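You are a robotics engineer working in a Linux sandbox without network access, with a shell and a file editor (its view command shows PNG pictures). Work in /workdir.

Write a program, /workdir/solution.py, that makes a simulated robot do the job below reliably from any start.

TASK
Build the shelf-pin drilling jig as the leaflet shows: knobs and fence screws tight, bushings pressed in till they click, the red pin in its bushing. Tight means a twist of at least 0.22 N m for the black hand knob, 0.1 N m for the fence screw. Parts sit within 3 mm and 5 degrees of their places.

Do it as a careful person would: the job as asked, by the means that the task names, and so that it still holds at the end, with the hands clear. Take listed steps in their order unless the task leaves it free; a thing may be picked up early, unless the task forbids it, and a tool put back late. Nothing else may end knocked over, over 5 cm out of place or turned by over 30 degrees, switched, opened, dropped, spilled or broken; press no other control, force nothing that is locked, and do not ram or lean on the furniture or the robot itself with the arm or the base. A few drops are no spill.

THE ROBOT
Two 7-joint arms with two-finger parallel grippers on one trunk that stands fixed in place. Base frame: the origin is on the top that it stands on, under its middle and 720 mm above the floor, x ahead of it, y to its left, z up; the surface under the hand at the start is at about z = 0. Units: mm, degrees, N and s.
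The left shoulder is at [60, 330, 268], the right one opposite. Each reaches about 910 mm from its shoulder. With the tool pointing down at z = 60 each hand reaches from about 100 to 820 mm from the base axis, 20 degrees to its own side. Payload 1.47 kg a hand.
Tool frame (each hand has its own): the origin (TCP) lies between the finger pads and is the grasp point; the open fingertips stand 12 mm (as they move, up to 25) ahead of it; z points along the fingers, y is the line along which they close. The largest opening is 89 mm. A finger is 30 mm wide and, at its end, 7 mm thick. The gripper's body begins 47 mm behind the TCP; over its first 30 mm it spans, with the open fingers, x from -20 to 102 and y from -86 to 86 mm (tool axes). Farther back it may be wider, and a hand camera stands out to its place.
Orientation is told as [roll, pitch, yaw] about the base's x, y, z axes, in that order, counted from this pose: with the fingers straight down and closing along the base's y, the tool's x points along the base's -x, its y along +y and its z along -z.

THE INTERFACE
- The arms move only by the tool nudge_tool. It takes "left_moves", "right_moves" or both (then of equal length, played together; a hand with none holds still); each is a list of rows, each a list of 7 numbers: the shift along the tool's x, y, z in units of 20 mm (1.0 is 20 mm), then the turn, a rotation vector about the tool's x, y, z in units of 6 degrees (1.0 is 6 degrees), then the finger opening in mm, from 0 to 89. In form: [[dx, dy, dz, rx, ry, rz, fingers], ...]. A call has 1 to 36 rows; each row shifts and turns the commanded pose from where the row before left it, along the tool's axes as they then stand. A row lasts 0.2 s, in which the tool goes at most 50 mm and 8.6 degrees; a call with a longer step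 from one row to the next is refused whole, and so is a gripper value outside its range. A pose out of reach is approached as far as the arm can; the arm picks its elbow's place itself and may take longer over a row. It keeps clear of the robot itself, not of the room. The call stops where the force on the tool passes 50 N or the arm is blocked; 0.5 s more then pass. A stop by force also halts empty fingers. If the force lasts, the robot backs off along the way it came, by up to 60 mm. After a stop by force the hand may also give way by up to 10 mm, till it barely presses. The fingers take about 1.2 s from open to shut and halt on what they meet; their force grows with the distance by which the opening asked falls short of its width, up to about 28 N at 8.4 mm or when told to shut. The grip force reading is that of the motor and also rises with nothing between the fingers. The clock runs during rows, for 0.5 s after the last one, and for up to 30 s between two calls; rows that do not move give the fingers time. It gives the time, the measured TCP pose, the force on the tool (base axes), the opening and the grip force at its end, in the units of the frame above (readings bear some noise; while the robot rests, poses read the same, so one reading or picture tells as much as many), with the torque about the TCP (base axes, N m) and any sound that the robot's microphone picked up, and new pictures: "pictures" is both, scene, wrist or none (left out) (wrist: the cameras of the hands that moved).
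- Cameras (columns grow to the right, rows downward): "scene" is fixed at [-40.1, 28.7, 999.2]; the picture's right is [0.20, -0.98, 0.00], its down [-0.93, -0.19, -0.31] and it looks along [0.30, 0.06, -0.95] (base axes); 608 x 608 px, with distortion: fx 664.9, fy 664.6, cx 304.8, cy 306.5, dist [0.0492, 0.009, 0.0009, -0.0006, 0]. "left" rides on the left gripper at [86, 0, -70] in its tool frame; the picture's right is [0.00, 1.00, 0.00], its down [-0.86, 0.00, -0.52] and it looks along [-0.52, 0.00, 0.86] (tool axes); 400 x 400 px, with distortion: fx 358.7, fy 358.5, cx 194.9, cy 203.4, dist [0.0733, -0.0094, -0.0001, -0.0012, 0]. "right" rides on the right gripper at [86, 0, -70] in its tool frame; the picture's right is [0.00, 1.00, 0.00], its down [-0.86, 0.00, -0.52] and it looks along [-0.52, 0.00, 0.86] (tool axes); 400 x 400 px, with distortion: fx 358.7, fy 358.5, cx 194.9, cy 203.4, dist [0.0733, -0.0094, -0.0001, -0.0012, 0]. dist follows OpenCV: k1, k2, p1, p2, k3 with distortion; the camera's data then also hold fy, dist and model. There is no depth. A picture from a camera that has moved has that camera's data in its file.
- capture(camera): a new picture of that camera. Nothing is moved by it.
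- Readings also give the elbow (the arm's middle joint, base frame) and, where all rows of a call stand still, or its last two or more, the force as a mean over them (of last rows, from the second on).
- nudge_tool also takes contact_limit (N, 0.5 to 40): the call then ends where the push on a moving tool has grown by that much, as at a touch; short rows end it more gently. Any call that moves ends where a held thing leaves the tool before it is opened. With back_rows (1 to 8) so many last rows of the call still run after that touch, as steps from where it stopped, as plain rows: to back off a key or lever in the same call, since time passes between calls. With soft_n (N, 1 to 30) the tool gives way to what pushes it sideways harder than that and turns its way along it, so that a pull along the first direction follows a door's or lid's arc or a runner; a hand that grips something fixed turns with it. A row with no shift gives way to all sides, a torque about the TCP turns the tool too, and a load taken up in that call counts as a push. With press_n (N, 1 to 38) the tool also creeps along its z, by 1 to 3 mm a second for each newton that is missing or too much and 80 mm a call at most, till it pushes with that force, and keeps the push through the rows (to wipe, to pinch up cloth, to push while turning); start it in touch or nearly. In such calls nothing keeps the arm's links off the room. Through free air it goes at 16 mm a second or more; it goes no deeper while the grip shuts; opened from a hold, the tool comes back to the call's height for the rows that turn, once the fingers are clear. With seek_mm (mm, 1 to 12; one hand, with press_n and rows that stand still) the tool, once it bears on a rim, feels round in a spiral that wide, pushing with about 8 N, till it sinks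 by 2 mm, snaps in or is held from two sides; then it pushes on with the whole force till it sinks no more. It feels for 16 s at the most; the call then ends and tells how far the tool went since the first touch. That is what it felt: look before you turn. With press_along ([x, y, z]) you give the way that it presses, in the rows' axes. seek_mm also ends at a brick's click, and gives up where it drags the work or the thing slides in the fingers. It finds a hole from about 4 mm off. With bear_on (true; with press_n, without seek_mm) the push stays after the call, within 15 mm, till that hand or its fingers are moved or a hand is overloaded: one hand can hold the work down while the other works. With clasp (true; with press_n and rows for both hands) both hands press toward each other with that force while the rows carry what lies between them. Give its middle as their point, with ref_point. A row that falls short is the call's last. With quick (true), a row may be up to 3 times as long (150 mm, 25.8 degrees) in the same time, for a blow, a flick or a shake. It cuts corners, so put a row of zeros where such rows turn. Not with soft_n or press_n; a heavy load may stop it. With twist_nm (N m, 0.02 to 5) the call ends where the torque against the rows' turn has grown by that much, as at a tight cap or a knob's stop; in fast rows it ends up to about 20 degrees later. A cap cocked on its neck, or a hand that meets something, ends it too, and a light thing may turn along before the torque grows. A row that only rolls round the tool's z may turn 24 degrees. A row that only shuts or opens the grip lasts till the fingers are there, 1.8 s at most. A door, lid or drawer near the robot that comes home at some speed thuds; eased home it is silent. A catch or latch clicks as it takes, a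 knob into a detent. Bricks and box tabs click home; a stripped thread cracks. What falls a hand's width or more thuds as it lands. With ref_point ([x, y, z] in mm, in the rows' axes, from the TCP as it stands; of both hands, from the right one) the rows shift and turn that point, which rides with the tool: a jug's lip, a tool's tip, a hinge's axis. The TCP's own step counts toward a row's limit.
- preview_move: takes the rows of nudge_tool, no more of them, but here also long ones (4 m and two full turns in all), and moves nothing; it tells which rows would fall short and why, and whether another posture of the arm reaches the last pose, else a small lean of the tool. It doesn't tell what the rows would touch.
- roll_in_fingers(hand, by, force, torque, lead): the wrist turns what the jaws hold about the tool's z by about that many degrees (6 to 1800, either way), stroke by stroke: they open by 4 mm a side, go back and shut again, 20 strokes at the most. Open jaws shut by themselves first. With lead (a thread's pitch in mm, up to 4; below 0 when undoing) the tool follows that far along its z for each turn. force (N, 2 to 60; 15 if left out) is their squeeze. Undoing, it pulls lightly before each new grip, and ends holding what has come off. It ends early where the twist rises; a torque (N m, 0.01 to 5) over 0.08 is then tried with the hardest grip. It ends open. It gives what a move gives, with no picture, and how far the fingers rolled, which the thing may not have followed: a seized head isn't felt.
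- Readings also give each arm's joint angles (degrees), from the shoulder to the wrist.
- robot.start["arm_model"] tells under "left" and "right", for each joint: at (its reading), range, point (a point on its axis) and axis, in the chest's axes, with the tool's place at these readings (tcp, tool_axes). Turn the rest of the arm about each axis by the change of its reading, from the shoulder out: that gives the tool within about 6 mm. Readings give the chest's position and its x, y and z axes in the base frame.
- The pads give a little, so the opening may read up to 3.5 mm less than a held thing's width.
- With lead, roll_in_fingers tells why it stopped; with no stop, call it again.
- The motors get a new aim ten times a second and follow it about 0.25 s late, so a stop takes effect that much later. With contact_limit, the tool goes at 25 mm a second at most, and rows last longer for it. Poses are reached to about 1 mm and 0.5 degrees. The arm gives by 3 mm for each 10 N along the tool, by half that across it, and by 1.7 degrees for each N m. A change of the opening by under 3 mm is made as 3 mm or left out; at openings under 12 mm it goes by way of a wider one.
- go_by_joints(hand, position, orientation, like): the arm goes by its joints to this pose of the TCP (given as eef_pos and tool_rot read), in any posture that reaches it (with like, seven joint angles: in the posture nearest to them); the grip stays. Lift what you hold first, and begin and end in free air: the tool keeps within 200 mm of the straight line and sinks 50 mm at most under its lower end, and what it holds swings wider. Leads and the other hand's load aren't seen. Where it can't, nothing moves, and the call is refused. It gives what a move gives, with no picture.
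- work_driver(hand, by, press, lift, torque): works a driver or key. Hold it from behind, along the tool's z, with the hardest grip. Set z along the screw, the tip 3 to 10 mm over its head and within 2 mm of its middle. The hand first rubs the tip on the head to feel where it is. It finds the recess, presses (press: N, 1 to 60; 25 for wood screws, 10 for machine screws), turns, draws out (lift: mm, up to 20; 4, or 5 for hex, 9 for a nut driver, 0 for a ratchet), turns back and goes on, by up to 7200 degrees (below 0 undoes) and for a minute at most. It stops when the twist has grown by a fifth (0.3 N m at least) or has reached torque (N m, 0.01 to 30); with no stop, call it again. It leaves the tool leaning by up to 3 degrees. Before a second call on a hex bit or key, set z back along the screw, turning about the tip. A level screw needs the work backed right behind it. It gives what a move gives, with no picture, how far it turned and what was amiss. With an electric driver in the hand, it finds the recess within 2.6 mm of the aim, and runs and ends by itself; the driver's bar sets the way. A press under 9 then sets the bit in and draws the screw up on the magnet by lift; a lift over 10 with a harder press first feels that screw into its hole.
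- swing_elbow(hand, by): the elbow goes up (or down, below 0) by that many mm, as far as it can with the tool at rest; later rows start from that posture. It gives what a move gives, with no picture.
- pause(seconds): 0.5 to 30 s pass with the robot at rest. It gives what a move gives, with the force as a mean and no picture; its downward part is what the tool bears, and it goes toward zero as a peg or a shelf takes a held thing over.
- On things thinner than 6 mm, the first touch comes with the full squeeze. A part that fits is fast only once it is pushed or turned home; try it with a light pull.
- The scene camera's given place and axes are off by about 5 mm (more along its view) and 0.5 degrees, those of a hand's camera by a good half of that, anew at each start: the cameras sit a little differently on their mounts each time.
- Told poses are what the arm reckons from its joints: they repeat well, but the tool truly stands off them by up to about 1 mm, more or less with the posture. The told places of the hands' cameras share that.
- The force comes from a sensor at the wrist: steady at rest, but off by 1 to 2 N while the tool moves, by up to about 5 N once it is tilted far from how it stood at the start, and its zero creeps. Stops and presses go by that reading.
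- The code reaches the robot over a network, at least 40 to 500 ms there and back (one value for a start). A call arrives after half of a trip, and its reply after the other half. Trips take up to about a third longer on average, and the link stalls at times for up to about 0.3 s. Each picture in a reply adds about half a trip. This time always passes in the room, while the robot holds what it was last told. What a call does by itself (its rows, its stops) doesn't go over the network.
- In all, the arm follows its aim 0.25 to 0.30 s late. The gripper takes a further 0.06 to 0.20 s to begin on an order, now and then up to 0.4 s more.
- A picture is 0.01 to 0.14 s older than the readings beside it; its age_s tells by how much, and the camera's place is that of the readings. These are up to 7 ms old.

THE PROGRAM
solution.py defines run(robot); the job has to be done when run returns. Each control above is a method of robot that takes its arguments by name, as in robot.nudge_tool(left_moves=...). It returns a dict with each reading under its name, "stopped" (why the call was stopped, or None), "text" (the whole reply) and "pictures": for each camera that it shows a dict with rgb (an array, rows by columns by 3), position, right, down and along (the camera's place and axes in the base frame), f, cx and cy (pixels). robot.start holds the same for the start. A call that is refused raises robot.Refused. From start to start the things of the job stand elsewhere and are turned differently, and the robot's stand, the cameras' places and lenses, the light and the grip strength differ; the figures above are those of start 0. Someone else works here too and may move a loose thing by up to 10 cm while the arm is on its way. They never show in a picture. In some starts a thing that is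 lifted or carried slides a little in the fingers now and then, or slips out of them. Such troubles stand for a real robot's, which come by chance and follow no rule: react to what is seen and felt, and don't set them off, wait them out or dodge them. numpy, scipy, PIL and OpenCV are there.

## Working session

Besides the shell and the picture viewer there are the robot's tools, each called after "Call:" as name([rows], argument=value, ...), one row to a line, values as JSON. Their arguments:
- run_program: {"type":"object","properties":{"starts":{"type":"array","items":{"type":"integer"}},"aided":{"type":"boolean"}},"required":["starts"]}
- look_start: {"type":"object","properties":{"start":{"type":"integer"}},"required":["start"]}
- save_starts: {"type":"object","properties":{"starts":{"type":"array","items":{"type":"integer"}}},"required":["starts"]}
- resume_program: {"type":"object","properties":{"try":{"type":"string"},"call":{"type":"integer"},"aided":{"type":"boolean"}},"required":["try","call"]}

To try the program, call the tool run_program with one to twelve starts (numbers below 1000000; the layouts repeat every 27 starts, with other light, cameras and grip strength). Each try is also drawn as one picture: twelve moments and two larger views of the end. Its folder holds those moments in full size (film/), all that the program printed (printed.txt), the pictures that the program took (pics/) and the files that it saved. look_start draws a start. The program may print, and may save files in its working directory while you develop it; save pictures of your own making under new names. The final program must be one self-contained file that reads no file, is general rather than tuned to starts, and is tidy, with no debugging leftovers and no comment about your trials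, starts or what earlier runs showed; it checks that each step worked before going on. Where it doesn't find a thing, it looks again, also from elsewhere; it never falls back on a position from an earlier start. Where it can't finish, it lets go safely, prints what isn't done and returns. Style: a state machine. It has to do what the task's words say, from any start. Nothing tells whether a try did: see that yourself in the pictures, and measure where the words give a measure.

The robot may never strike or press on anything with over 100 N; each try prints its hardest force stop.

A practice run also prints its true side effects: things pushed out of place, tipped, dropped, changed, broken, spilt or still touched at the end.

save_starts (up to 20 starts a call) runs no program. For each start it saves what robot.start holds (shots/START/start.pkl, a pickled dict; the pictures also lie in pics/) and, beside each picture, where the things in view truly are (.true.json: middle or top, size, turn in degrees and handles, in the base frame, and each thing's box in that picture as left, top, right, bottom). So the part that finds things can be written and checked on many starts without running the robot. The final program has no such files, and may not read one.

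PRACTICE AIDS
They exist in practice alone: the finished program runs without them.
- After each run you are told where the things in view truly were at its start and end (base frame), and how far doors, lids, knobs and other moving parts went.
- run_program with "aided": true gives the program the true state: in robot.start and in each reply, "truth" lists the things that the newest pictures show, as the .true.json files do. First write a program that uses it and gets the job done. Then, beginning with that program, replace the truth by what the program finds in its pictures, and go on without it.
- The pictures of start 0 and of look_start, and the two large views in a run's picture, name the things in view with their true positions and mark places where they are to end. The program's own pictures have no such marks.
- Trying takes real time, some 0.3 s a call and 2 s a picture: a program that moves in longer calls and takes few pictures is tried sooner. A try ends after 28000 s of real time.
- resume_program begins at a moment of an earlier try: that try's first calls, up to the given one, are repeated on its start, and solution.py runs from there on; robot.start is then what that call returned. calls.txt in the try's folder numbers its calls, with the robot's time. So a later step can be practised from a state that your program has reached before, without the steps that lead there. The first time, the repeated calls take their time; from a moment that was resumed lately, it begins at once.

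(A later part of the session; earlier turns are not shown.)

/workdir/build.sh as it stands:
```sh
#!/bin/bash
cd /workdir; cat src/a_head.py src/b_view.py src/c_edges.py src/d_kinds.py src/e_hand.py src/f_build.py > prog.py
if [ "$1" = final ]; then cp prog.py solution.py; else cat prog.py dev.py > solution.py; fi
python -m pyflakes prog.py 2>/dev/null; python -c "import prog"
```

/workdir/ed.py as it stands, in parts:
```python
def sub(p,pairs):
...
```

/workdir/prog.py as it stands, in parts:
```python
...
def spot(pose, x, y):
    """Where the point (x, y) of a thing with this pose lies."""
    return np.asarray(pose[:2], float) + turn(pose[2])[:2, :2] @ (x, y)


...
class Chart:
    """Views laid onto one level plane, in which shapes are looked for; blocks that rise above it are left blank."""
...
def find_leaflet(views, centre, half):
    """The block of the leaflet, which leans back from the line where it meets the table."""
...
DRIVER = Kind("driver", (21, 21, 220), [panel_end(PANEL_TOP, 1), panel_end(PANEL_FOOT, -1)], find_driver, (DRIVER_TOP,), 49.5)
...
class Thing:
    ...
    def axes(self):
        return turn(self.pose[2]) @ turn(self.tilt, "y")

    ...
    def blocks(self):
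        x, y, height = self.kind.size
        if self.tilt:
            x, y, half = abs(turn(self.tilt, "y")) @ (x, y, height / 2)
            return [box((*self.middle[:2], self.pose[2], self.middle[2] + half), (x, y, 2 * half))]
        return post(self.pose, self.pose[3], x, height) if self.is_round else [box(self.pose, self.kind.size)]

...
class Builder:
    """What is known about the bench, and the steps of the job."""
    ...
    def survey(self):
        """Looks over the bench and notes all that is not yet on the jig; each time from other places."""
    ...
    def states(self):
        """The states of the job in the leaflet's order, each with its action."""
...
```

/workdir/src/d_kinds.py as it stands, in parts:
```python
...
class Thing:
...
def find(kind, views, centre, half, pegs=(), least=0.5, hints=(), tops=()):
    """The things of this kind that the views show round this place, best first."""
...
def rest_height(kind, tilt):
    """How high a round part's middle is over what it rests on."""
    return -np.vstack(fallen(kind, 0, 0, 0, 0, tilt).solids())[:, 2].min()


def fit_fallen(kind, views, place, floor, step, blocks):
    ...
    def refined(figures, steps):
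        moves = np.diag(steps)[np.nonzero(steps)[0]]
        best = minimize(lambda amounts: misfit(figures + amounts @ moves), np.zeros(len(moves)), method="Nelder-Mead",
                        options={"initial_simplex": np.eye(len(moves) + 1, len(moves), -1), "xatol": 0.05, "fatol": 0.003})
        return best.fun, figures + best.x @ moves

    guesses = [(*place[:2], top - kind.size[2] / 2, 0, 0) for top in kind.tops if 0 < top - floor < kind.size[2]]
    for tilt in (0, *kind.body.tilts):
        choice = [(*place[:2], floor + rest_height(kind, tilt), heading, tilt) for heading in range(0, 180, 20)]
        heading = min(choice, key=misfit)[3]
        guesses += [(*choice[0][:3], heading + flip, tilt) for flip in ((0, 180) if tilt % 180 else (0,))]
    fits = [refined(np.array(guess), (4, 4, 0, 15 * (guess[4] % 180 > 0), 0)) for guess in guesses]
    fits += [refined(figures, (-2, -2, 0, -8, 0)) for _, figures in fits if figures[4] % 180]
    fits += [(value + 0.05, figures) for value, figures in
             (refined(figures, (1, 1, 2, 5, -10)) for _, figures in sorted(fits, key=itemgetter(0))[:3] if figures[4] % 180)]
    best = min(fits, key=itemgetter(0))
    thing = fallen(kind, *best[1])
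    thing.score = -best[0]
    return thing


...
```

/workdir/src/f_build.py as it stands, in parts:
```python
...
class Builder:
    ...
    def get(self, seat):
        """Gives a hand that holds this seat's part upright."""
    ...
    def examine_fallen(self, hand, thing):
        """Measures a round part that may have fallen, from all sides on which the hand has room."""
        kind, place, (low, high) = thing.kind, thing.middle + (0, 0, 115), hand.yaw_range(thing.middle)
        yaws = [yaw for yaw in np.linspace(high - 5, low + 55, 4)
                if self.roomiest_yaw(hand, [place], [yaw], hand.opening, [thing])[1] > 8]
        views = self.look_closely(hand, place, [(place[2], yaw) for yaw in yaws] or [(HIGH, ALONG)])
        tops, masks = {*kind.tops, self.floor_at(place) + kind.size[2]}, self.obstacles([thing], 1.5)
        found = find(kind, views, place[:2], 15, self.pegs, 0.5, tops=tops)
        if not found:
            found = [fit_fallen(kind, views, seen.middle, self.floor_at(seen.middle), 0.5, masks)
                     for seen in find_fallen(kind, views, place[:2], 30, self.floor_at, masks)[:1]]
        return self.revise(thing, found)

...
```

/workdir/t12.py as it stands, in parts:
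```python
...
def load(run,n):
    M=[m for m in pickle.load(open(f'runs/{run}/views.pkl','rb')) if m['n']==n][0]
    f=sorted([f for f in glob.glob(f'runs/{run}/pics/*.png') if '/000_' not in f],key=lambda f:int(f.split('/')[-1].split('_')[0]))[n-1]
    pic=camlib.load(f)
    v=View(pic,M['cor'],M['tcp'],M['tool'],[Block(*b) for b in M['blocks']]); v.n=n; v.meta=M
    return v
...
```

```bash
cd /workdir && cat dev.py drop.txt t30.py rec.sh tr.sh pic.sh res.py ed.py; ls runs | tail -5; nproc
```

```text
# ======== development wrapper
import pickle as _pk, time as _time, traceback as _tb
_run=run
def run(robot):
    f=open('trace.txt','w'); G=globals(); S={'n':0,'t':0,'pic':0,'T':{}}; views=[]
    def log(*a): print(*a,file=f,flush=True)
    def fm(a,d=1): return '['+' '.join(f'{x:.{d}f}' for x in np.ravel(a))+']'
    def truth(r):
        for t in r.get('truth',[]):
            key=(t['name'],tuple(t['centre']),t.get('tilt'))
            if key not in S['T']: S['T'][key]=1; log('      T',t['name'],t['centre'],t.get('yaw'),t.get('tilt'))
    class P:
        start=robot.start; Refused=robot.Refused
        def __getattr__(s,name):
            def call(**kw):
                r=getattr(robot,name)(**kw); S['n']+=1
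                if name=='capture': S['pic']+=1; truth(r); return r
                h='left' if 'left_moves' in kw else 'right' if 'right_moves' in kw else kw.get('hand'); S['t']=r['time_s']
                import sys; fr=sys._getframe(1); names=[]
                while fr and len(names)<3:
                    if fr.f_code.co_name not in('play','w','<lambda>','<listcomp>','follow','glide'): names.append(fr.f_code.co_name)
                    fr=fr.f_back
                log(f"#{S['n']} {r['time_s']:.0f} {h[0]} {names[1]}.{names[0]}",fm(r[h+'_eef_pos']),fm(r[h+'_tool_rot']),'F'+fm(r[h+'_contact_force']),'Tz%.2f'%r[h+'_wrist_torque'][2],'w',r[h+'_gripper_width'],'J'+fm(np.array(r[h+'_joint angles'])[[0,2,4]],0),r.get('heard',''),('STOP '+r['stopped'][:150]) if r['stopped'] else '')
                known=('time_s','stopped','text','pictures','truth','heard','chest position','chest axes')
                extra={k:v for k,v in r.items() if k not in known and not k.startswith(('left','right','stop'))}
                if extra: log('      X',extra)
                if name=='work_driver' or (kw.get('twist_nm') and not r['stopped'] and r['time_s']-S.get('t0',0)<2.5): log(r['text'][:200],'...',r['text'][r['text'].find('chest axes'):])
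                S['t0']=r['time_s']
                return r
            return call
    _look=Hand.look
    def look(h):
        v=_look(h); v.n=S['pic']; views.append(dict(n=v.n,call=S['n'],side=h.side,cor=h.correction,tcp=v.tcp,tool=v.tool,blocks=[tuple(b) for b in v.blocks],width=float(h.width),state=S.get('state'),load=h.load and (h.load.kind.name,h.load.offset,h.load.skew)))
        log('   look',v.n); return v
    Hand.look=look
    _fit=G['fit']
    def fit(vs,outlines,pose,*a,**k):
        p,q=_fit(vs,outlines,pose,*a,**k)
        import sys; fr=sys._getframe(1); n=fr.f_code.co_name
        if n=='measured': n=fr.f_locals['self'].kind.name+'/'+fr.f_back.f_code.co_name
        if n=='fit_jig': n=fr.f_back.f_code.co_name
        if not n.endswith(('find','<listcomp>','leaning_washer')): log('   fit',n,[v.n for v in vs],fm(p,2),'d',fm(p[:3]-np.array(pose[:3]),2),'%.2f'%q)
        return p,q
    G['fit']=fit
    _find=G['find']
    def find(kind,vs,*a,**k):
        T=_find(kind,vs,*a,**k); log('   find',kind.name,[v.n for v in vs],*['%s%s %.2f*%.2f'%(fm(t.pose),'L' if t.kind is LEANING_WASHER else '',t.share,t.score) for t in T[:8]]); return T
    G['find']=find
    _ff=G['fit_fallen']
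    def fit_fallen(kind,vs,place,floor,step,blocks):
        t=_ff(kind,vs,place,floor,step,blocks)
        if t.score>0.35 or step<1: log('   fallen',kind.name,[v.n for v in vs] if step<1 else '',fm(t.middle),'head %.0f tilt %.0f q %.2f'%(t.pose[2],t.tilt,t.score))
        return t
    G['fit_fallen']=fit_fallen
    _cal=Hand.calibrate
    def cal(h,vs,c): _cal(h,vs,c); log('   cal',fm(c[:3]),fm(np.degrees(c[3:])),fm(h.bias,2),fm(h.lens_to_tcp,2))
    Hand.calibrate=cal
    _carry=Builder.carry_to; dropped=set()
    def carry_to(b,hand,seat):
        import zlib; name=S['state']; rng=np.random.default_rng([zlib.crc32(name.encode()),int(abs(b.bench[0]*1000+b.bench[1]*100)),SEED])
        p=max([v for k,v in DROP.items() if k in name]+[0])
        if name not in dropped and rng.random()<p:
            dropped.add(name); log('   DROP',name); goal=b.pose_of(seat)[:2]
            hand.slide(LOW,30)
            path=hand.line([((*goal,LOW),hand.yaw)],40)[:8]; k=rng.integers(0,min(3,len(path))); rows=[]
            for i,(place,axes) in enumerate(path[:k+2]+path[:k+2][-1:]*6):
                rows.append([float(v) for v in (*(hand.axes.T@(place-hand.aim)/20),0,0,0,hand.load.width+9 if k<=i<k+3 else 0)]); hand.aim=place
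            hand.note(b.robot.nudge_tool(**{f"{hand.side}_moves":rows}),True)
        return _carry(b,hand,seat)
    Builder.carry_to=carry_to
    import io as _io, base64 as _b64
    names={}
    for k,v in list(G.items()):
        if isinstance(v,(Kind,Seat)) or (isinstance(v,type) and k in ('Thing','Hand','Load','Block','Trouble','OutOfReach','Seat')): names[k]=v
        elif k.endswith('_SEATS'): names.update({f'{k}{i}':x for i,x in enumerate(v)})
    ids={id(v):k for k,v in names.items()}
    class Pk(_pk.Pickler):
        def persistent_id(s,o): return 'robot' if isinstance(o,P) else ids.get(id(o))
    class Up(_pk.Unpickler):
        def persistent_load(s,k): return S['P'] if k=='robot' else names[k]
    def save(b,name):
        if b.troubles: name+='+%d'%len(b.troubles)
        for h in (b.left,b.right): h.reply={k:v for k,v in h.reply.items() if k not in ('pictures','truth','arm_model')}
        o=_io.BytesIO(); Pk(o).dump(b.__dict__); saved[name]=(S['n'],_b64.b64encode(o.getvalue()).decode()); _pk.dump(saved,open('states.pkl','wb'))
    saved={}
    if RESUME:
        S['n']=RESUME[1]; _init=Builder.__init__
        def init(b,r): _init(b,r); b.__dict__.update(Up(_io.BytesIO(_b64.b64decode(RESUME[2]))).load())
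        Builder.__init__=init
    _states=Builder.states
    def states(b):
        A=_states(b); S['b']=b
        if RESUME: K=list(A); A={k:A[k] for k in K[K.index(RESUME[0].split('+')[0]):]}; '+' in RESUME[0] and dropped.add(RESUME[0].split('+')[0])
        def wrapd(name,fn):
            def w():
                log('==',name,'call',S['n'],'t',S['t']); S['state']=name
                save(b,name)
                if name==STOP_AT: raise SystemExit
                if any(k in name for k in SKIP): return
                if DROP and len(b.troubles)>=5: log('!! GIVEUP',name); b.give_up(); return
                try: fn()
                except Exception as e: log('!!',name,repr(e)); raise
            return w
        return {k:wrapd(k,v) for k,v in A.items()}
    Builder.states=states
    truth(robot.start); t0=_time.process_time()
    S['P']=P()
    try: _run(S['P'])
    except SystemExit: pass
    except Exception: log(_tb.format_exc()); print(_tb.format_exc()[-600:])
    _pk.dump(views,open('views.pkl','wb')); print('calls',S['n'],'t',S['t'],'cpu %.0f'%(_time.process_time()-t0))
STOP_AT=None; RESUME=None; DROP={}; SEED=0; SKIP=()
DROP={'spacer':1,'knob':1,'bushing':0.6,'pin':1,'fence':1,'screw':1}; SKIP=('washer','tighten','drive')
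# bench-wide search test through Builder.survey
import sys,time,json,pickle,numpy as np,t12,t27,prog
from prog import *
np.set_printoptions(suppress=True,precision=0)
_ff=prog.find_fallen
for r in ('108','119','124'):
    run=f'035_start{r}'; M=[m for m in pickle.load(open(f'runs/{run}/views.pkl','rb')) if m['state']=='shoot' and m['tcp'][2]>300]
    V=[t12.load(run,m['n']) for m in M]; T=json.load(open(f'runs/{run}/landed.json'))
    def ff(kind,*a):
        t0=time.time(); F=_ff(kind,*a); print('  ',kind.name,'%.0fs'%(time.time()-t0))
        for f in F:
            near=min(T,key=lambda t:apart(t['centre'],f.middle))
            print('     ',f.middle,'tilt %.0f q %.2f'%(f.tilt,f.score),(near['name'],near.get('tilt')) if apart(near['centre'],f.middle)<12 else '-')
        return F
    prog.find_fallen=ff
    for name in sorted({t['name'] for t in T if t['name'] in t27.K and t.get('tilt',0)>8}):
        k=t27.K[name]; V=[t12.load(run,m['n']) for m in M]
        b=Builder.__new__(Builder); b.left=b.right=None; b.use=lambda *a:None; it=iter(V+V[-1:]); b.look_from=lambda *a:next(it)
        base=[t for t in T if 'base' in t['name']][0]; b.jig=b.bench=np.array([*base['centre'][:2],0,18.])
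        b.seated,b.things,b.leaflet,b.doubted,b.surveys,b.wanted,b.unchecked=[],[],[],[],1,k,None
        _sb=b.search_bench; b.search_bench=lambda kind,*a: _sb(kind,*a) if kind is k else 0
        print(run,name,[(t['centre'],t.get('tilt')) for t in T if t['name']==name]); b.survey()
        print('   =>',*['%s t%.0f s%.2f;'%(th.middle,th.tilt,th.share) for th in b.things if th.kind.size==k.size])
#!/bin/bash
# rec.sh run : summary of the recoveries
grep "^==\|^!!\|DROP\|   fallen .*\[[0-9, ]*\] \[\|hand_over.grip\|set_down.slide\|Traceback\|Error" /workdir/runs/$1/trace.txt | sed 's/ call \([0-9]*\) t.*/ c\1/; s/Trouble//; s/\] \[[-0-9. ]*\] F.* w / w /; s/J\[.*//' | awk '/^==/{if($2$3$4$5!=last)printf "\n%s", $0; else printf " |%s", $NF; last=$2$3$4$5; sub(/c[0-9]+$/,"",last); next}{printf " ;%s",$0}' | cut -c1-${W:-700}
#!/bin/bash
# tr.sh run from to [exclude] : compact trace
sed -n "/== $2/,/== ${3:-zzzz}/p" /workdir/runs/$1/trace.txt | grep -v "${4:-\.settle\|travel.move\|^   look\|^      T}" | sed 's/STOP stopped in row/STOP/; s/(.* hand): the force on the tool changed.*/touch/; s/-0.0 /0 /g; s/ 0.0 / 0 /g; s/\[0.0 /[0 /g; s/ Tz-\?0.0[012]//; s/\[-\?0\(\.[0-5]\)\? -\?0\(\.[0-5]\)\? \(-\?[0-9.]*\)\] F/y\3 F/; s/ F\[-\?0\(\.[0-9]\)\? -\?0\(\.[0-9]\)\? -\?0\(\.[0-9]\)\?\]//' | cut -c1-${W:-150}
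#!/bin/bash
# pic.sh run cols scale n1 n2 ... -> montage of the looks with these numbers
r=$1; c=$2; s=$3; shift 3; F=()
for n in "$@"; do F+=("runs/$r/pics/$(ls runs/$r/pics | grep png | grep -v '^000' | sort -n | sed -n ${n}p)"); done
echo ${F[@]} | sed 's/runs[^ ]*pics.//g'; python montr.py m1.png $c $s "${F[@]}"
import sys,pickle,os
# res.py run "state" ["stop state"]
os.system('/workdir/build.sh'); n,b=pickle.load(open(f'/workdir/runs/{sys.argv[1]}/states.pkl','rb'))[sys.argv[2]]
open('/workdir/solution.py','a').write(f"\nRESUME=({sys.argv[2]!r},{n},{b!r})\nSTOP_AT={(sys.argv[3] if len(sys.argv)>3 else None)!r}\n"); print('call',n)
def sub(p,pairs):
    p='/workdir/src/'+p; s=open(p).read()
    for a,b in pairs:
        if isinstance(a,tuple):
            i=s.index(a[0]); j=s.index(a[1],i); s=s[:i]+b+s[j:]
        else:
            assert s.count(a)==1,(a,s.count(a)); s=s.replace(a,b)
    open(p,'w').write(s)
036_start135
036_start139
036_start146
037_start139
037_start146
2
```

```bash
cd /workdir && python - <<'E'
from ed import sub
sub('f_build.py',[("found = find(kind, views, place[:2], 15, self.pegs, 0.5, tops=tops)","found = find(kind, views, place[:2], 15, self.pegs, 0.4, tops=tops)")])
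sub('d_kinds.py',[("""    fits += [(value + 0.05, figures) for value, figures in
             (refined(figures, (1, 1, 2, 5, -10)) for _, figures in sorted(fits, key=itemgetter(0))[:3] if figures[4] % 180)]
""","""    propped = [refined(figures, (1, 1, 2, 5, -10)) for _, figures in sorted(fits, key=itemgetter(0))[:3] if figures[4] % 180]
    fits += [(value + 0.05, figures) for value, figures in propped if figures[2] > floor + rest_height(kind, figures[4]) - 1.5]
""")])
E
./build.sh; cat t12.py t27.py; time python t30.py
```

```text
import pickle,json,glob,sys,cv2,numpy as np
from prog import *
import camlib
def load(run,n):
    M=[m for m in pickle.load(open(f'runs/{run}/views.pkl','rb')) if m['n']==n][0]
    f=sorted([f for f in glob.glob(f'runs/{run}/pics/*.png') if '/000_' not in f],key=lambda f:int(f.split('/')[-1].split('_')[0]))[n-1]
    pic=camlib.load(f)
    v=View(pic,M['cor'],M['tcp'],M['tool'],[Block(*b) for b in M['blocks']]); v.n=n; v.meta=M
    return v
if __name__=='__main__':
    ims=[]
    for run,n in (('022_start40',34),('022_start40',33),('022_start31',46)):
        v=load(run,n)
        ys,zs=np.meshgrid(np.arange(-50,50,0.2),np.arange(-25,32,0.2))
        P=v.tcp+np.stack([0*ys+15,ys,zs],-1)@v.tool.T
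        im=(np.clip(v.sample(v.rgb,P),0,1)**0.55*255).astype(np.uint8).copy()
        for y in range(-50,50,10): cv2.line(im,((y+50)*5,0),((y+50)*5,8),(255,255,0),1); cv2.putText(im,str(y),((y+50)*5,18),0,0.35,(255,255,0))
        for z in range(-20,32,10): cv2.line(im,(0,(z+25)*5),(500,(z+25)*5),(255,0,0),1); cv2.putText(im,str(z),(2,(z+25)*5-2),0,0.35,(255,255,0))
        ims.append(im); print(v.meta['width'])
    cv2.imwrite('m1.png',np.hstack(ims)[...,::-1])
import sys,time,cv2,numpy as np,t12,dbg,t26
from prog import *
K={'jig spacer':SPACER,'fender washer':WASHER,'drill bushing':BUSHING,'black hand knob':KNOB,'fence screw':SCREW,'index pin':PIN}
SOL=[box((270,60,0,18),BASE.size),box((280,315,0,24),BUSHING_TRAY.size),box((280,-195,0,18),PARTS_TRAY.size)]
def floor_at(p): return max([0]+[b.origin[2] for b in SOL if clearance(np.array([[p[0],p[1],1]]),[b])<0])
def draw(v,th,half,scale):
    c=th.middle; im=dbg.overlay(v,[],(*c[:2],0,c[2]),half,scale); u0,v0=v.pixels(c[None])
    for P in th.solids():
        u,w=v.pixels(P); q=np.c_[scale*(u0+half-u),scale*(v0+half-w)]
        cv2.polylines(im,[cv2.convexHull(np.int32(q*16))],True,(0,255,0),1,cv2.LINE_AA,4)
    return im
if __name__=='__main__':
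  ims=[]; np.set_printoptions(suppress=True,precision=1)
  for run,t,far,near in t26.CASES:
    c=np.array(t['centre']); kind=K[t['name']]; V=[t12.load(run,n) for n in far+near]
    for v in V: v.blocks+=SOL
    V=[v for v in V if v.sees(c[None]+(0,0,3))[0]]; t0=time.time()
    th=fit_fallen(kind,V,c[:2]+(3,-3),floor_at(c),0.6,[])
    print(kind.name,c,t['tilt'],'| d',th.middle-c,'tilt %.0f head %.0f q %.2f  %d views %.1fs'%(th.tilt,th.pose[2],th.score,len(V),time.time()-t0))
    ims.append(draw(min(V,key=lambda v:np.linalg.norm(v.eye-c)),th,60 if near else 30,1.75 if near else 3.5))
  ims+=[0*ims[0]]*(-len(ims)%7)
  cv2.imwrite('m1.png',np.vstack([np.hstack(ims[i:i+7]) for i in range(0,len(ims),7)])[...,::-1])
035_start108 drill bushing [([254.0, 364.0, 21.0], 0), ([253.0, 315.0, 21.0], 0), ([254.0, 266.0, 21.0], 0), ([280.0, 293.0, 32.0], 80), ([290.0, 324.0, 32.0], 80), ([306.0, 265.0, 21.0], 0)]
   bushing 3s
      [492. 321.   8.] tilt 80 q 0.68 -
      [494. 186.   8.] tilt 80 q 0.63 -
      [290. 324.  32.] tilt 80 q 0.62 ('drill bushing', 80)
      [280. 292.  32.] tilt 80 q 0.62 ('drill bushing', 80)
      [ 237. -102.    8.] tilt 80 q 0.53 -
      [ 368. -145.    8.] tilt 80 q 0.46 ('fence screw', 84)
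   => [290. 324.  32.] t80 s1.00; [280. 292.  32.] t80 s1.00; [254. 316.  20.] t0 s1.00; [255. 266.  20.] t0 s1.00; [254. 365.  20.] t0 s1.00; [306. 266.  20.] t0 s0.95;
035_start108 fence screw [([364.0, -143.0, 4.0], 84)]
   screw 3s
      [ 366. -143.    5.] tilt 84 q 0.68 ('fence screw', 84)
      [489. 316.   5.] tilt 84 q 0.65 -
      [273. 292.  21.] tilt 0 q 0.62 ('drill bushing', 80)
      [234. -99.   5.] tilt 84 q 0.60 -
      [284. 321.  21.] tilt 0 q 0.59 ('drill bushing', 80)
   => [ 366. -143.    5.] t84 s1.00; [273. 292.  21.] t0 s1.00;
035_start108 jig spacer [([320.0, 220.0, 10.0], 0), ([343.0, 343.0, 14.0], 90)]
   spacer 1s
      [343. 342.  14.] tilt 90 q 0.88 ('jig spacer', 90)
   => [343. 342.  14.] t90 s1.00; [320. 220.  10.] t0 s0.90;
035_start119 black hand knob [([456.0, 279.0, 11.0], 180), ([363.0, 424.0, 11.0], 180)]
   knob 10s
      [457. 280.  11.] tilt 180 q 0.90 ('black hand knob', 180)
      [362. 426.  11.] tilt 180 q 0.86 ('black hand knob', 180)
      [ 428. -155.   14.] tilt 73 q 0.85 -
      [ 386. -159.   16.] tilt 90 q 0.65 -
      [293. 215.  16.] tilt 90 q 0.43 ('drill bushing', 180)
   => [362. 426.  11.] t180 s1.00; [ 428. -155.   14.] t73 s1.00;
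035_start119 drill bushing [([254.0, 365.0, 21.0], 0), ([266.0, 225.0, 8.0], 80), ([261.0, 262.0, 30.0], 62), ([306.0, 365.0, 21.0], 0), ([246.0, 314.0, 30.0], 90), ([291.0, 219.0, 13.0], 180)]
   bushing 2s
      [265. 225.   8.] tilt 80 q 0.73 ('drill bushing', 80)
      [291. 220.  13.] tilt 180 q 0.66 ('drill bushing', 180)
      [246. 317.  32.] tilt 80 q 0.57 ('drill bushing', 90)
      [260. 264.  32.] tilt 80 q 0.55 ('drill bushing', 62)
      [239. 308.  13.] tilt 0 q 0.52 ('drill bushing', 90)
   => [265. 225.   8.] t80 s1.00; [291. 220.  13.] t180 s1.00; [246. 317.  32.] t80 s1.00; [260. 264.  32.] t80 s1.00; [305. 366.  20.] t0 s1.00; [253. 367.  20.] t0 s0.98;
035_start119 fence screw [([317.0, -103.0, 4.0], 84)]
   screw 2s
      [ 317. -102.    5.] tilt 84 q 0.62 ('fence screw', 84)
      [266. 259.  21.] tilt 0 q 0.50 ('drill bushing', 62)
      [261. 230.   5.] tilt 84 q 0.46 ('drill bushing', 80)
      [254. 317.  21.] tilt 0 q 0.45 ('drill bushing', 90)
   => [ 317. -102.    5.] t84 s1.00; [266. 259.  21.] t0 s1.00;
035_start119 fender washer [([260.0, -222.0, 28.0], 54), ([254.0, -165.0, 29.0], 0)]
   washer 3s
      [266. 226.  10.] tilt 50 q 0.68 ('drill bushing', 80)
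      [291. 219.  10.] tilt 50 q 0.58 ('drill bushing', 180)
      [249. 321.  34.] tilt 50 q 0.56 ('drill bushing', 90)
      [262. 264.  34.] tilt 39 q 0.55 ('drill bushing', 62)
   => [ 254. -164.   29.] t0 s1.00; [ 260. -221.   29.] t0 s0.62;
035_start119 jig spacer [([385.0, 270.0, 14.0], 90), ([352.0, 330.0, 10.0], 0)]
   spacer 1s
      [385. 272.  14.] tilt 90 q 0.87 ('jig spacer', 90)
   => [385. 272.  14.] t90 s1.00; [351. 332.  10.] t0 s0.88;
035_start124 black hand knob [([439.0, 267.0, 14.0], 53)]
   knob 10s
      [ 429. -161.   16.] tilt 90 q 0.80 -
      [444. 267.  16.] tilt 90 q 0.61 ('black hand knob', 53)
      [483.  56.  14.] tilt 53 q 0.50 -
      [486. 294.  16.] tilt 90 q 0.49 -
      [484. -34.  16.] tilt 90 q 0.48 -
      [483. -92.  16.] tilt 90 q 0.46 -
      [486. -20.  16.] tilt 90 q 0.46 -
   => [ 429. -161.   16.] t90 s1.00; [476. 362.  11.] t0 s0.80;
035_start124 drill bushing [([254.0, 365.0, 21.0], 0), ([270.0, 321.0, 32.0], 80), ([254.0, 265.0, 21.0], 0), ([306.0, 365.0, 21.0], 0), ([306.0, 315.0, 21.0], 0), ([264.0, 215.0, 8.0], 80)]
   bushing 3s
      [ 245. -243.   26.] tilt 80 q 0.70 ('fender washer', 180)
      [270. 318.  32.] tilt 80 q 0.54 ('drill bushing', 80)
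      [264. 205.   8.] tilt 80 q 0.54 ('drill bushing', 80)
   => [ 245. -243.   26.] t80 s1.00; [270. 318.  32.] t80 s1.00; [255. 364.  20.] t0 s0.98; [254. 264.  20.] t0 s0.97; [306. 364.  20.] t0 s0.92; [307. 314.  20.] t0 s0.85;
035_start124 fence screw [([282.0, -64.0, 22.0], 84)]
   screw 3s
      [277. 318.  21.] tilt 0 q 0.61 ('drill bushing', 80)
      [283. -67.  23.] tilt 84 q 0.56 ('fence screw', 84)
      [ 318. -158.   23.] tilt 84 q 0.52 -
      [ 181. -176.    5.] tilt 84 q 0.48 ('index pin', 90)
      [255. 210.  17.] tilt 180 q 0.42 ('drill bushing', 80)
   => [277. 318.  21.] t0 s1.00; [283. -67.  23.] t84 s1.00;
035_start124 fender washer [([254.0, -165.0, 29.0], 0), ([245.0, -251.0, 19.0], 180)]
   => [ 254. -167.   29.] t0 s1.00; [ 246. -253.   19.] t0 s0.99;
035_start124 index pin [([177.0, -166.0, 9.0], 90)]
   pin 3s
      [ 181. -165.    9.] tilt 90 q 0.64 ('index pin', 90)
      [259. 321.  33.] tilt 90 q 0.40 ('drill bushing', 80)
   => [ 181. -165.    9.] t90 s1.00;
real	2m11.427s
user	2m12.058s
sys	0m0.744s
```

```bash
cd /workdir && ls runs | tr '\n' ' '; ls runs/037_start139; cat > t34.py <<'E'
# survey regression on recorded views
import sys,time,json,pickle,glob,numpy as np,t12,prog
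from prog import *
np.set_printoptions(suppress=True,precision=0)
for run in sys.argv[1:]:
    A=pickle.load(open(f'runs/{run}/views.pkl','rb')); M=[m for m in A if m['state']=='survey the bench'][:7]
    if len(M)<7: continue
    S=pickle.load(open(f'runs/{run}/states.pkl','rb'))
    line=[l for l in open(f'runs/{run}/trace.txt') if 'fit calibrate' in l][-1]
    jig=np.array(line.split('] [')[1].split(']')[0].split(),float)
    V=[t12.load(run,m['n']) for m in M]
    b=Builder.__new__(Builder); b.left=b.right=None; b.use=lambda *a:None; it=iter(V); b.look_from=lambda *a:next(it)
    b.jig=b.bench=jig; b.seated,b.things,b.leaflet,b.doubted,b.surveys,b.wanted,b.unchecked=[],[],[],[],0,None,None
    t0=time.time(); b.survey(); from collections import Counter
    print(run,'%.0fs'%(time.time()-t0),dict(Counter(t.kind.name for t in b.things)),'leaflet',[l.origin for l in b.leaflet],'min share %.2f'%min(t.share for t in b.things),[t.kind.name for t in b.things if t.tilt],[t.pose for t in b.things if t.kind is DRIVER])
E
python t34.py $(ls runs | grep '^03[3-7]')
```

```text
002_start1 004_start0 005_start0 006_start0 007_start0 008_start0 009_start0 010_start0 011_start0 012_start0 013_start0 014_start0 015_start0 016_start0 017_start0 018_start0 019_start0 020_start0 021_start14 021_start21 021_start3 021_start4 021_start5 021_start9 022_start31 022_start40 023_start40 024_start1 024_start14 025_start1 025_start14 026_start31 027_start31 027_start40 028_start31 028_start40 029_start31 030_start31 031_start56 031_start62 031_start70 031_start77 032_start56 033_start81 033_start83 033_start87 033_start88 033_start91 033_start93 035_start108 035_start119 035_start124 036_start135 036_start139 036_start146 037_start139 037_start146 calls.txt
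film
film.png
pics
printed.txt
solution.py
states.pkl
trace.txt
views.pkl
033_start81 6s {'bushing tray': 1, 'parts tray': 1, 'guide bar': 1, 'fence': 1, 'spacer': 2, 'knob': 2, 'bushing': 6, 'pin': 1, 'washer': 2, 'screw': 2, 'driver': 1} leaflet [array([489., 121.,   0.])] min share 0.72 [] [array([ 403., -202.,   -1.,  226.])]
033_start83 7s {'bushing tray': 1, 'parts tray': 1, 'guide bar': 1, 'fence': 1, 'spacer': 2, 'knob': 2, 'bushing': 6, 'pin': 1, 'washer': 2, 'screw': 2, 'driver': 1} leaflet [array([499.,  57.,   0.])] min share 0.43 [] [array([ 404., -202.,   -1.,  226.])]
033_start87 7s {'bushing tray': 1, 'parts tray': 1, 'guide bar': 1, 'fence': 1, 'spacer': 2, 'knob': 2, 'bushing': 6, 'pin': 1, 'washer': 2, 'screw': 2, 'driver': 1} leaflet [array([499.,  94.,   0.])] min share 0.71 [] [array([ 405., -201.,   -0.,  226.])]
033_start88 7s {'bushing tray': 1, 'parts tray': 1, 'guide bar': 1, 'fence': 1, 'spacer': 2, 'knob': 2, 'bushing': 6, 'pin': 1, 'washer': 2, 'screw': 2, 'driver': 1} leaflet [array([492., 160.,   0.])] min share 0.72 [] [array([ 405., -201.,   -0.,  226.])]
033_start91 6s {'bushing tray': 1, 'parts tray': 1, 'guide bar': 1, 'fence': 1, 'spacer': 2, 'knob': 2, 'bushing': 6, 'pin': 1, 'washer': 1, 'leaning washer': 1, 'screw': 2, 'driver': 1} leaflet [array([495., 115.,   0.])] min share 0.72 [] [array([ 405., -201.,   -0.,  226.])]
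033_start93 18s {'bushing tray': 1, 'parts tray': 1, 'guide bar': 1, 'fence': 1, 'spacer': 2, 'bushing': 6, 'pin': 1, 'washer': 1, 'leaning washer': 1, 'screw': 2, 'driver': 1, 'knob': 2} leaflet [array([466.,  94.,   0.])] min share 0.73 [] [array([ 404., -201.,    0.,  226.])]
035_start108 7s {'bushing tray': 1, 'parts tray': 1, 'guide bar': 1, 'fence': 1, 'spacer': 2, 'knob': 2, 'bushing': 6, 'pin': 1, 'washer': 2, 'screw': 2, 'driver': 1} leaflet [array([491., 125.,   0.])] min share 0.69 [] [array([ 405., -200.,    0.,  226.])]
035_start119 6s {'bushing tray': 1, 'parts tray': 1, 'guide bar': 1, 'fence': 1, 'spacer': 2, 'knob': 2, 'bushing': 6, 'pin': 1, 'washer': 2, 'screw': 2, 'driver': 1} leaflet [array([478., 125.,   0.])] min share 0.74 [] [array([ 404., -200.,    0.,  226.])]
035_start124 6s {'bushing tray': 1, 'parts tray': 1, 'guide bar': 1, 'fence': 1, 'spacer': 2, 'knob': 2, 'bushing': 6, 'pin': 1, 'washer': 2, 'screw': 2, 'driver': 1} leaflet [array([470.,  94.,   0.])] min share 0.73 [] [array([ 404., -203.,    0.,  226.])]
036_start135 7s {'bushing tray': 1, 'parts tray': 1, 'guide bar': 1, 'fence': 1, 'spacer': 2, 'knob': 2, 'bushing': 6, 'pin': 1, 'washer': 2, 'screw': 2, 'driver': 1} leaflet [array([490., 124.,   0.])] min share 0.74 [] [array([ 404., -201.,   -0.,  226.])]
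036_start139 7s {'bushing tray': 1, 'parts tray': 1, 'guide bar': 1, 'fence': 1, 'spacer': 2, 'knob': 2, 'bushing': 6, 'pin': 1, 'washer': 2, 'screw': 2, 'driver': 1} leaflet [array([443.,  81.,   0.])] min share 0.68 [] [array([ 353., -255.,   41.,  226.])]
036_start146 6s {'bushing tray': 1, 'parts tray': 1, 'guide bar': 1, 'fence': 1, 'spacer': 2, 'knob': 2, 'bushing': 6, 'pin': 1, 'washer': 2, 'screw': 2, 'driver': 1} leaflet [array([477., 122.,   0.])] min share 0.74 [] [array([ 402., -202.,   -0.,  226.])]
037_start139 6s {'bushing tray': 1, 'parts tray': 1, 'guide bar': 1, 'fence': 1, 'spacer': 2, 'knob': 2, 'bushing': 6, 'pin': 1, 'washer': 2, 'screw': 2, 'driver': 1} leaflet [array([443.,  84.,   0.])] min share 0.63 [] [array([ 353., -256.,   40.,  226.])]
037_start146 6s {'bushing tray': 1, 'parts tray': 1, 'guide bar': 1, 'fence': 1, 'spacer': 2, 'knob': 2, 'bushing': 6, 'pin': 1, 'washer': 2, 'screw': 2, 'driver': 1} leaflet [array([480., 123.,   0.])] min share 0.73 [] [array([ 403., -202.,   -0.,  226.])]
```

```bash
cd /workdir && ls shots | tr '\n' ' '; python - <<'E'
import json,glob
for s in range(27):
    T={}
    for f in glob.glob(f'shots/{s}/pics/*.true.json'):
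        d=json.load(open(f)); d=d if isinstance(d,list) else d.get('things',d)
        for t in d:
            if 'leaf' in t['name'] or 'stand' in t['name'] or 'driver' in t['name']: T[t['name']]={k:v for k,v in t.items() if k not in('name','box')}
    if s in (0,2,4,7,12,16): print(s,T)
E
```

```text
0 1 10 11 12 13 14 15 16 17 18 19 2 20 21 22 23 24 25 26 27 28 29 3 30 31 4 5 6 7 8 81 83 87 88 9 91 93 0 {}
2 {}
4 {}
7 {}
12 {}
16 {}
```

```bash
cd /workdir && ls shots/2 shots/2/pics; head -c 1500 shots/2/*scene*.true.json; python - <<'E'
import json,glob
for s in range(27):
    T={}
    for f in glob.glob(f'shots/{s}/**/*.true.json',recursive=True):
        d=json.load(open(f)); d=d if isinstance(d,list) else d.get('things',d)
        for t in d:
            if 'leaf' in t['name'] or 'stand' in t['name'] : T[t['name']]={k:v for k,v in t.items() if k not in('name','box')}
    print(s,T)
E
```

```text
shots/2:
pics
start.pkl

shots/2/pics:
000_left.json
000_left.png
000_left.true.json
000_right.json
000_right.png
000_right.true.json
000_scene.json
000_scene.png
000_scene.true.json
0 {}
1 {}
2 {}
3 {}
4 {}
5 {}
6 {}
7 {}
8 {'jig leaflet': {'centre': [568.0, 17.0, 133.0], 'size': [420.0, 193.0, 265.0], 'yaw': -90.0, 'tilt': 0, 'foot_top_z': [0.0, 265.0]}}
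9 {}
10 {}
11 {}
12 {}
13 {}
14 {}
15 {}
16 {}
17 {}
18 {}
19 {}
20 {}
21 {}
22 {}
23 {}
24 {}
25 {}
26 {}head: cannot open 'shots/2/*scene*.true.json' for reading: No such file or directory
```

```bash
cd /workdir && python - <<'E'
import pickle,numpy as np,t12,cv2,prog
from prog import *
ims=[]
for run in ('033_start83','033_start88','033_start93','036_start139'):
    A=pickle.load(open(f'runs/{run}/views.pkl','rb')); M=[m for m in A if m['state']=='survey the bench'][:7]
    V=[t12.load(run,m['n']) for m in M]
    for v in V: v.blocks=v.blocks[:2]
    line=[l for l in open(f'runs/{run}/trace.txt') if 'fit calibrate' in l][-1]
    jig=np.array(line.split('] [')[1].split(']')[0].split(),float)
    L=find_leaflet(V[:5],spot(jig,250,0),(100,160))[0]
    ch=Chart(V,(430,60),(200,460),0,2)
    im=sum(s[...,None]*cv2.remap(v.rgb,*p,cv2.INTER_LINEAR) for v,p,s in zip(V,ch.pixels,ch.seen))/np.maximum(ch.count,1)[...,None]
    im=(np.clip(im,0,1)*255).astype(np.uint8).copy()
    a,b=[L.origin+L.axes@(0,y,0) for y in (-210,210)]
    P=lambda p:(int((p[1]-ch.ys[0])/2),int((p[0]-ch.xs[0])/2))
    cv2.line(im,P(a),P(b),(255,0,255),1); ims.append(im[::-1,::-1])
cv2.imwrite('m1.png',np.vstack([np.hstack(ims[:2]),np.hstack(ims[2:])])[...,::-1])
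E
```

```text
(no output)
```

View /workdir/m1.png

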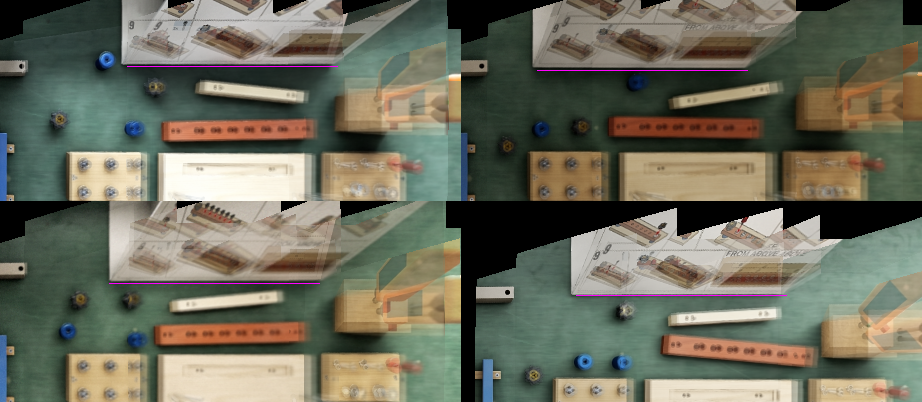

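```bash
cd /workdir && ./build.sh
```

```text
(no output)
```

Call:
run_program(starts=[166,172,176,181], aided=true)

```text
start 166: the program ran to its end; ended at 978 s after 504 calls; force stops 0; side effects: none; picture: runs/038_start166/film.png
truly, at the start (base frame, mm): jig base middle [220.0, 10.0, 37.0], turned -90.0 degrees; guide bar middle [332.0, -21.0, 9.0], turned -95.0 degrees; jig fence middle [397.0, 8.0, 10.0], turned -86.0 degrees; jig spacer middle [308.0, 206.0, 10.0], turned -101.0 degrees; fender washer middle [204.0, -215.0, 29.0], turned -90.0 degrees; jig spacer middle [309.0, 282.0, 10.0], turned -89.0 degrees; fender washer middle [204.0, -274.0, 29.0], turned -89.0 degrees; index pin middle [256.0, -295.0, 26.0], turned -90.0 degrees; drill bushing middle [204.0, 315.0, 21.0], turned -90.0 degrees; drill bushing middle [204.0, 265.0, 21.0], turned -90.0 degrees; drill bushing middle [204.0, 215.0, 21.0], turned -90.0 degrees; drill bushing middle [256.0, 315.0, 21.0], turned -90.0 degrees; drill bushing middle [256.0, 265.0, 21.0], turned -90.0 degrees; drill bushing middle [256.0, 215.0, 21.0], turned -90.0 degrees; black hand knob middle [406.0, 203.0, 11.0], turned -104.0 degrees; fence screw middle [256.0, -195.0, 21.0], turned -90.0 degrees
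truly, at the end (base frame, mm): jig base middle [221.0, 10.0, 37.0], turned -90.0 degrees; guide bar middle [199.0, 10.0, 47.0], turned -89.0 degrees; jig fence middle [397.0, 8.0, 10.0], turned -86.0 degrees; fender washer middle [200.0, -115.0, 57.0], turned -72.0 degrees; index pin middle [256.0, -295.0, 26.0], turned -90.0 degrees; drill bushing middle [204.0, 315.0, 21.0], turned -90.0 degrees; drill bushing middle [256.0, 315.0, 21.0], turned -90.0 degrees; black hand knob middle [198.0, 136.0, 69.0], turned -139.0 degrees; fence screw middle [256.0, -195.0, 21.0], turned -90.0 degrees; black hand knob middle [200.0, -115.0, 76.0], turned 70.0 degrees; fence screw middle [256.0, -245.0, 21.0], turned -90.0 degrees; orange electric screwdriver middle [354.0, -252.0, 159.0], turned -90.0 degrees; orange electric screwdriver direction bar middle [349.0, -252.0, 108.0], slid to 5.0 (shut -5.0, open 5.0); jig leaflet middle [539.0, 93.0, 133.0], turned -90.0 degrees; pressure bar middle [233.0, 470.0, 15.0], turned -90.0 degrees; maple strip middle [230.0, 520.0, 16.0], turned -91.0 degrees
truly, parts that move: orange electric screwdriver direction bar slides from -5 (shut) to 5 (open) mm: 5 at the start, 5 to 5 on the way, 5 at the end
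fit spacer 1: the spacer is not where it was
fit washer 2: the left hand did not get to its place
fit washer 2: the right hand did not get to its place
fit washer 2: the washer does not go in
tighten knob 2: the right hand did not get to its place
recover: the left hand did not get to its place
recover: the left hand did not get to its place
recover: the left hand did not get to its place
recover: the left hand did not get to its place
recover: the left hand did not get to its place
recover: the left hand did not get to its place
give up: the left hand did not get to its place
Not done: "tighten knob 2" and all that follows it.
calls 504 t 978.0 cpu 46

start 172: the program ran to its end; ended at 1528 s after 760 calls; force stops 0; side effects: none; picture: runs/038_start172/film.png
truly, at the start (base frame, mm): jig base middle [270.0, 60.0, 37.0], turned -90.0 degrees; guide bar middle [365.0, 46.0, 9.0], turned -90.0 degrees; jig fence middle [426.0, 55.0, 10.0], turned -87.0 degrees; jig spacer middle [373.0, 293.0, 10.0], turned -114.0 degrees; fender washer middle [254.0, -165.0, 29.0], turned -90.0 degrees; jig spacer middle [348.0, 356.0, 10.0], turned -70.0 degrees; fender washer middle [252.0, -208.0, 24.0], turned -99.0 degrees; index pin middle [306.0, -245.0, 26.0], turned -90.0 degrees; drill bushing middle [254.0, 365.0, 21.0], turned -90.0 degrees; drill bushing middle [254.0, 315.0, 21.0], turned -90.0 degrees; drill bushing middle [254.0, 265.0, 21.0], turned -90.0 degrees; drill bushing middle [306.0, 365.0, 21.0], turned -90.0 degrees; drill bushing middle [306.0, 315.0, 21.0], turned -90.0 degrees; drill bushing middle [306.0, 265.0, 21.0], turned -90.0 degrees; black hand knob middle [430.0, 193.0, 11.0], turned -115.0 degrees; fence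 screw middle [306.0, -145.0, 21.0], turned -90.0 degrees
truly, at the end (base frame, mm): jig base middle [273.0, 66.0, 37.0], turned -92.0 degrees; guide bar middle [252.0, 66.0, 47.0], turned -92.0 degrees; jig fence middle [299.0, 66.0, 24.0], turned -92.0 degrees; jig spacer middle [255.0, 192.0, 28.0], turned -115.0 degrees; fender washer middle [248.0, -58.0, 57.0], turned -73.0 degrees; fender washer middle [255.0, 191.0, 57.0], turned -105.0 degrees; index pin middle [254.0, 146.0, 59.0], turned -91.0 degrees; drill bushing middle [251.0, 50.0, 53.0], turned -92.0 degrees; drill bushing middle [251.0, 18.0, 53.0], turned -91.0 degrees; drill bushing middle [252.0, 82.0, 53.0], turned -91.0 degrees; drill bushing middle [250.0, -14.0, 53.0], turned -92.0 degrees; drill bushing middle [253.0, 114.0, 53.0], turned -91.0 degrees; drill bushing middle [254.0, 146.0, 53.0], turned -93.0 degrees; black hand knob middle [255.0, 192.0, 69.0], turned -158.0 degrees; fence screw middle [300.0, 135.0, 21.0], turned -165.0 degrees; black hand knob middle [248.0, -58.0, 69.0], turned -142.0 degrees
fit washer 2: the right hand did not get to its place
fit washer 2: the leaning washer does not go in
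The jig is built.
calls 760 t 1527.5 cpu 22

start 176: the program ran to its end; ended at 1064 s after 483 calls; force stops 0; side effects: none; picture: runs/038_start176/film.png
truly, at the start (base frame, mm): jig base middle [270.0, 60.0, 37.0], turned -90.0 degrees; guide bar middle [378.0, 57.0, 9.0], turned -95.0 degrees; jig fence middle [455.0, 54.0, 10.0], turned -95.0 degrees; jig spacer middle [352.0, 242.0, 10.0], turned -87.0 degrees; fender washer middle [267.0, -185.0, 19.0], turned -94.0 degrees; jig spacer middle [367.0, 397.0, 10.0], turned -93.0 degrees; fender washer middle [254.0, -225.0, 29.0], turned -90.0 degrees; index pin middle [306.0, -245.0, 26.0], turned -90.0 degrees; drill bushing middle [254.0, 365.0, 21.0], turned -90.0 degrees; drill bushing middle [254.0, 315.0, 21.0], turned -90.0 degrees; drill bushing middle [254.0, 265.0, 21.0], turned -90.0 degrees; drill bushing middle [306.0, 365.0, 21.0], turned -90.0 degrees; drill bushing middle [306.0, 315.0, 21.0], turned -90.0 degrees; drill bushing middle [306.0, 265.0, 21.0], turned -90.0 degrees; black hand knob middle [456.0, 188.0, 11.0], turned -88.0 degrees; fence screw middle [306.0, -145.0, 21.0], turned -90.0 degrees
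truly, at the end (base frame, mm): jig base middle [270.0, 61.0, 37.0], turned -90.0 degrees; guide bar middle [248.0, 60.0, 47.0], turned -90.0 degrees; jig fence middle [455.0, 54.0, 10.0], turned -95.0 degrees; fender washer middle [280.0, -231.0, 19.0], turned -97.0 degrees; fender washer middle [248.0, -64.0, 57.0], turned -72.0 degrees; index pin middle [306.0, -245.0, 26.0], turned -90.0 degrees; drill bushing middle [253.0, 365.0, 21.0], turned -89.0 degrees; drill bushing middle [254.0, 315.0, 21.0], turned -90.0 degrees; drill bushing middle [254.0, 265.0, 21.0], turned -90.0 degrees; drill bushing middle [306.0, 365.0, 21.0], turned -90.0 degrees; drill bushing middle [306.0, 315.0, 21.0], turned -90.0 degrees; drill bushing middle [305.0, 265.0, 21.0], turned -91.0 degrees; black hand knob middle [456.0, 188.0, 11.0], turned -88.0 degrees; fence screw middle [306.0, -145.0, 21.0], turned -90.0 degrees; black hand knob middle [411.0, 265.0, 11.0], turned -48.0 degrees; fence screw middle [306.0, -195.0, 21.0], turned -90.0 degrees
fit spacer 2: the fingers missed the spacer
fit washer 2: the washer is not where it was
fit washer 2: the washer is not where it was
fit washer 2: the washer is not where it was
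fit washer 2: the washer is not where it was
fit washer 2: there is no room to push the washer
fit washer 2: the fingers missed the washer
fit washer 2: the fingers missed the washer
Not done: "fit washer 2" and all that follows it.
calls 483 t 1064.2 cpu 117

start 181: the program ran to its end; ended at 4844 s after 1180 calls; force stops 0; side effects: none; picture: runs/038_start181/film.png
truly, at the start (base frame, mm): jig base middle [270.0, 60.0, 37.0], turned -90.0 degrees; guide bar middle [385.0, 40.0, 9.0], turned -91.0 degrees; jig fence middle [443.0, -9.0, 10.0], turned -90.0 degrees; jig spacer middle [396.0, 225.0, 10.0], turned -107.0 degrees; fender washer middle [272.0, -170.0, 19.0], turned -91.0 degrees; jig spacer middle [371.0, 283.0, 10.0], turned -76.0 degrees; fender washer middle [254.0, -225.0, 29.0], turned -90.0 degrees; index pin middle [306.0, -245.0, 26.0], turned -90.0 degrees; drill bushing middle [254.0, 365.0, 21.0], turned -90.0 degrees; drill bushing middle [254.0, 315.0, 21.0], turned -90.0 degrees; drill bushing middle [254.0, 265.0, 21.0], turned -90.0 degrees; drill bushing middle [306.0, 365.0, 21.0], turned -90.0 degrees; drill bushing middle [306.0, 315.0, 21.0], turned -90.0 degrees; drill bushing middle [306.0, 265.0, 21.0], turned -90.0 degrees; black hand knob middle [445.0, 290.0, 11.0], turned -99.0 degrees; fence screw middle [306.0, -145.0, 21.0], turned -90.0 degrees
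truly, at the end (base frame, mm): jig base middle [272.0, 58.0, 37.0], turned -92.0 degrees; guide bar middle [250.0, 58.0, 47.0], turned -92.0 degrees; jig fence middle [297.0, 57.0, 24.0], turned -92.0 degrees; fender washer middle [245.0, -66.0, 57.0], turned -74.0 degrees; index pin middle [253.0, 138.0, 59.0], turned -92.0 degrees; drill bushing middle [247.0, -22.0, 53.0], turned -103.0 degrees; drill bushing middle [249.0, 42.0, 53.0], turned -92.0 degrees; drill bushing middle [252.0, 106.0, 53.0], turned -93.0 degrees; drill bushing middle [251.0, 74.0, 53.0], turned -92.0 degrees; drill bushing middle [248.0, 10.0, 53.0], turned -92.0 degrees; drill bushing middle [253.0, 138.0, 53.0], turned -92.0 degrees; black hand knob middle [255.0, 184.0, 69.0], turned -139.0 degrees; fence screw middle [300.0, 127.0, 21.0], turned -171.0 degrees; black hand knob middle [244.0, -67.0, 69.0], turned -70.0 degrees; fence screw middle [294.0, -13.0, 27.0], turned -89.0 degrees; pressure bar middle [283.0, 520.0, 15.0], turned -90.0 degrees
drive screw 1: the screw is not tight
drive screw 1: the screw is not tight
drive screw 1: the screw is not tight
drive screw 1: the screw is not tight
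drive screw 1: the screw is not tight
drive screw 1: the screw is not tight
drive screw 1: the screw is not tight
Not done: "drive screw 1" and all that follows it.
calls 1180 t 4843.6 cpu 32
```

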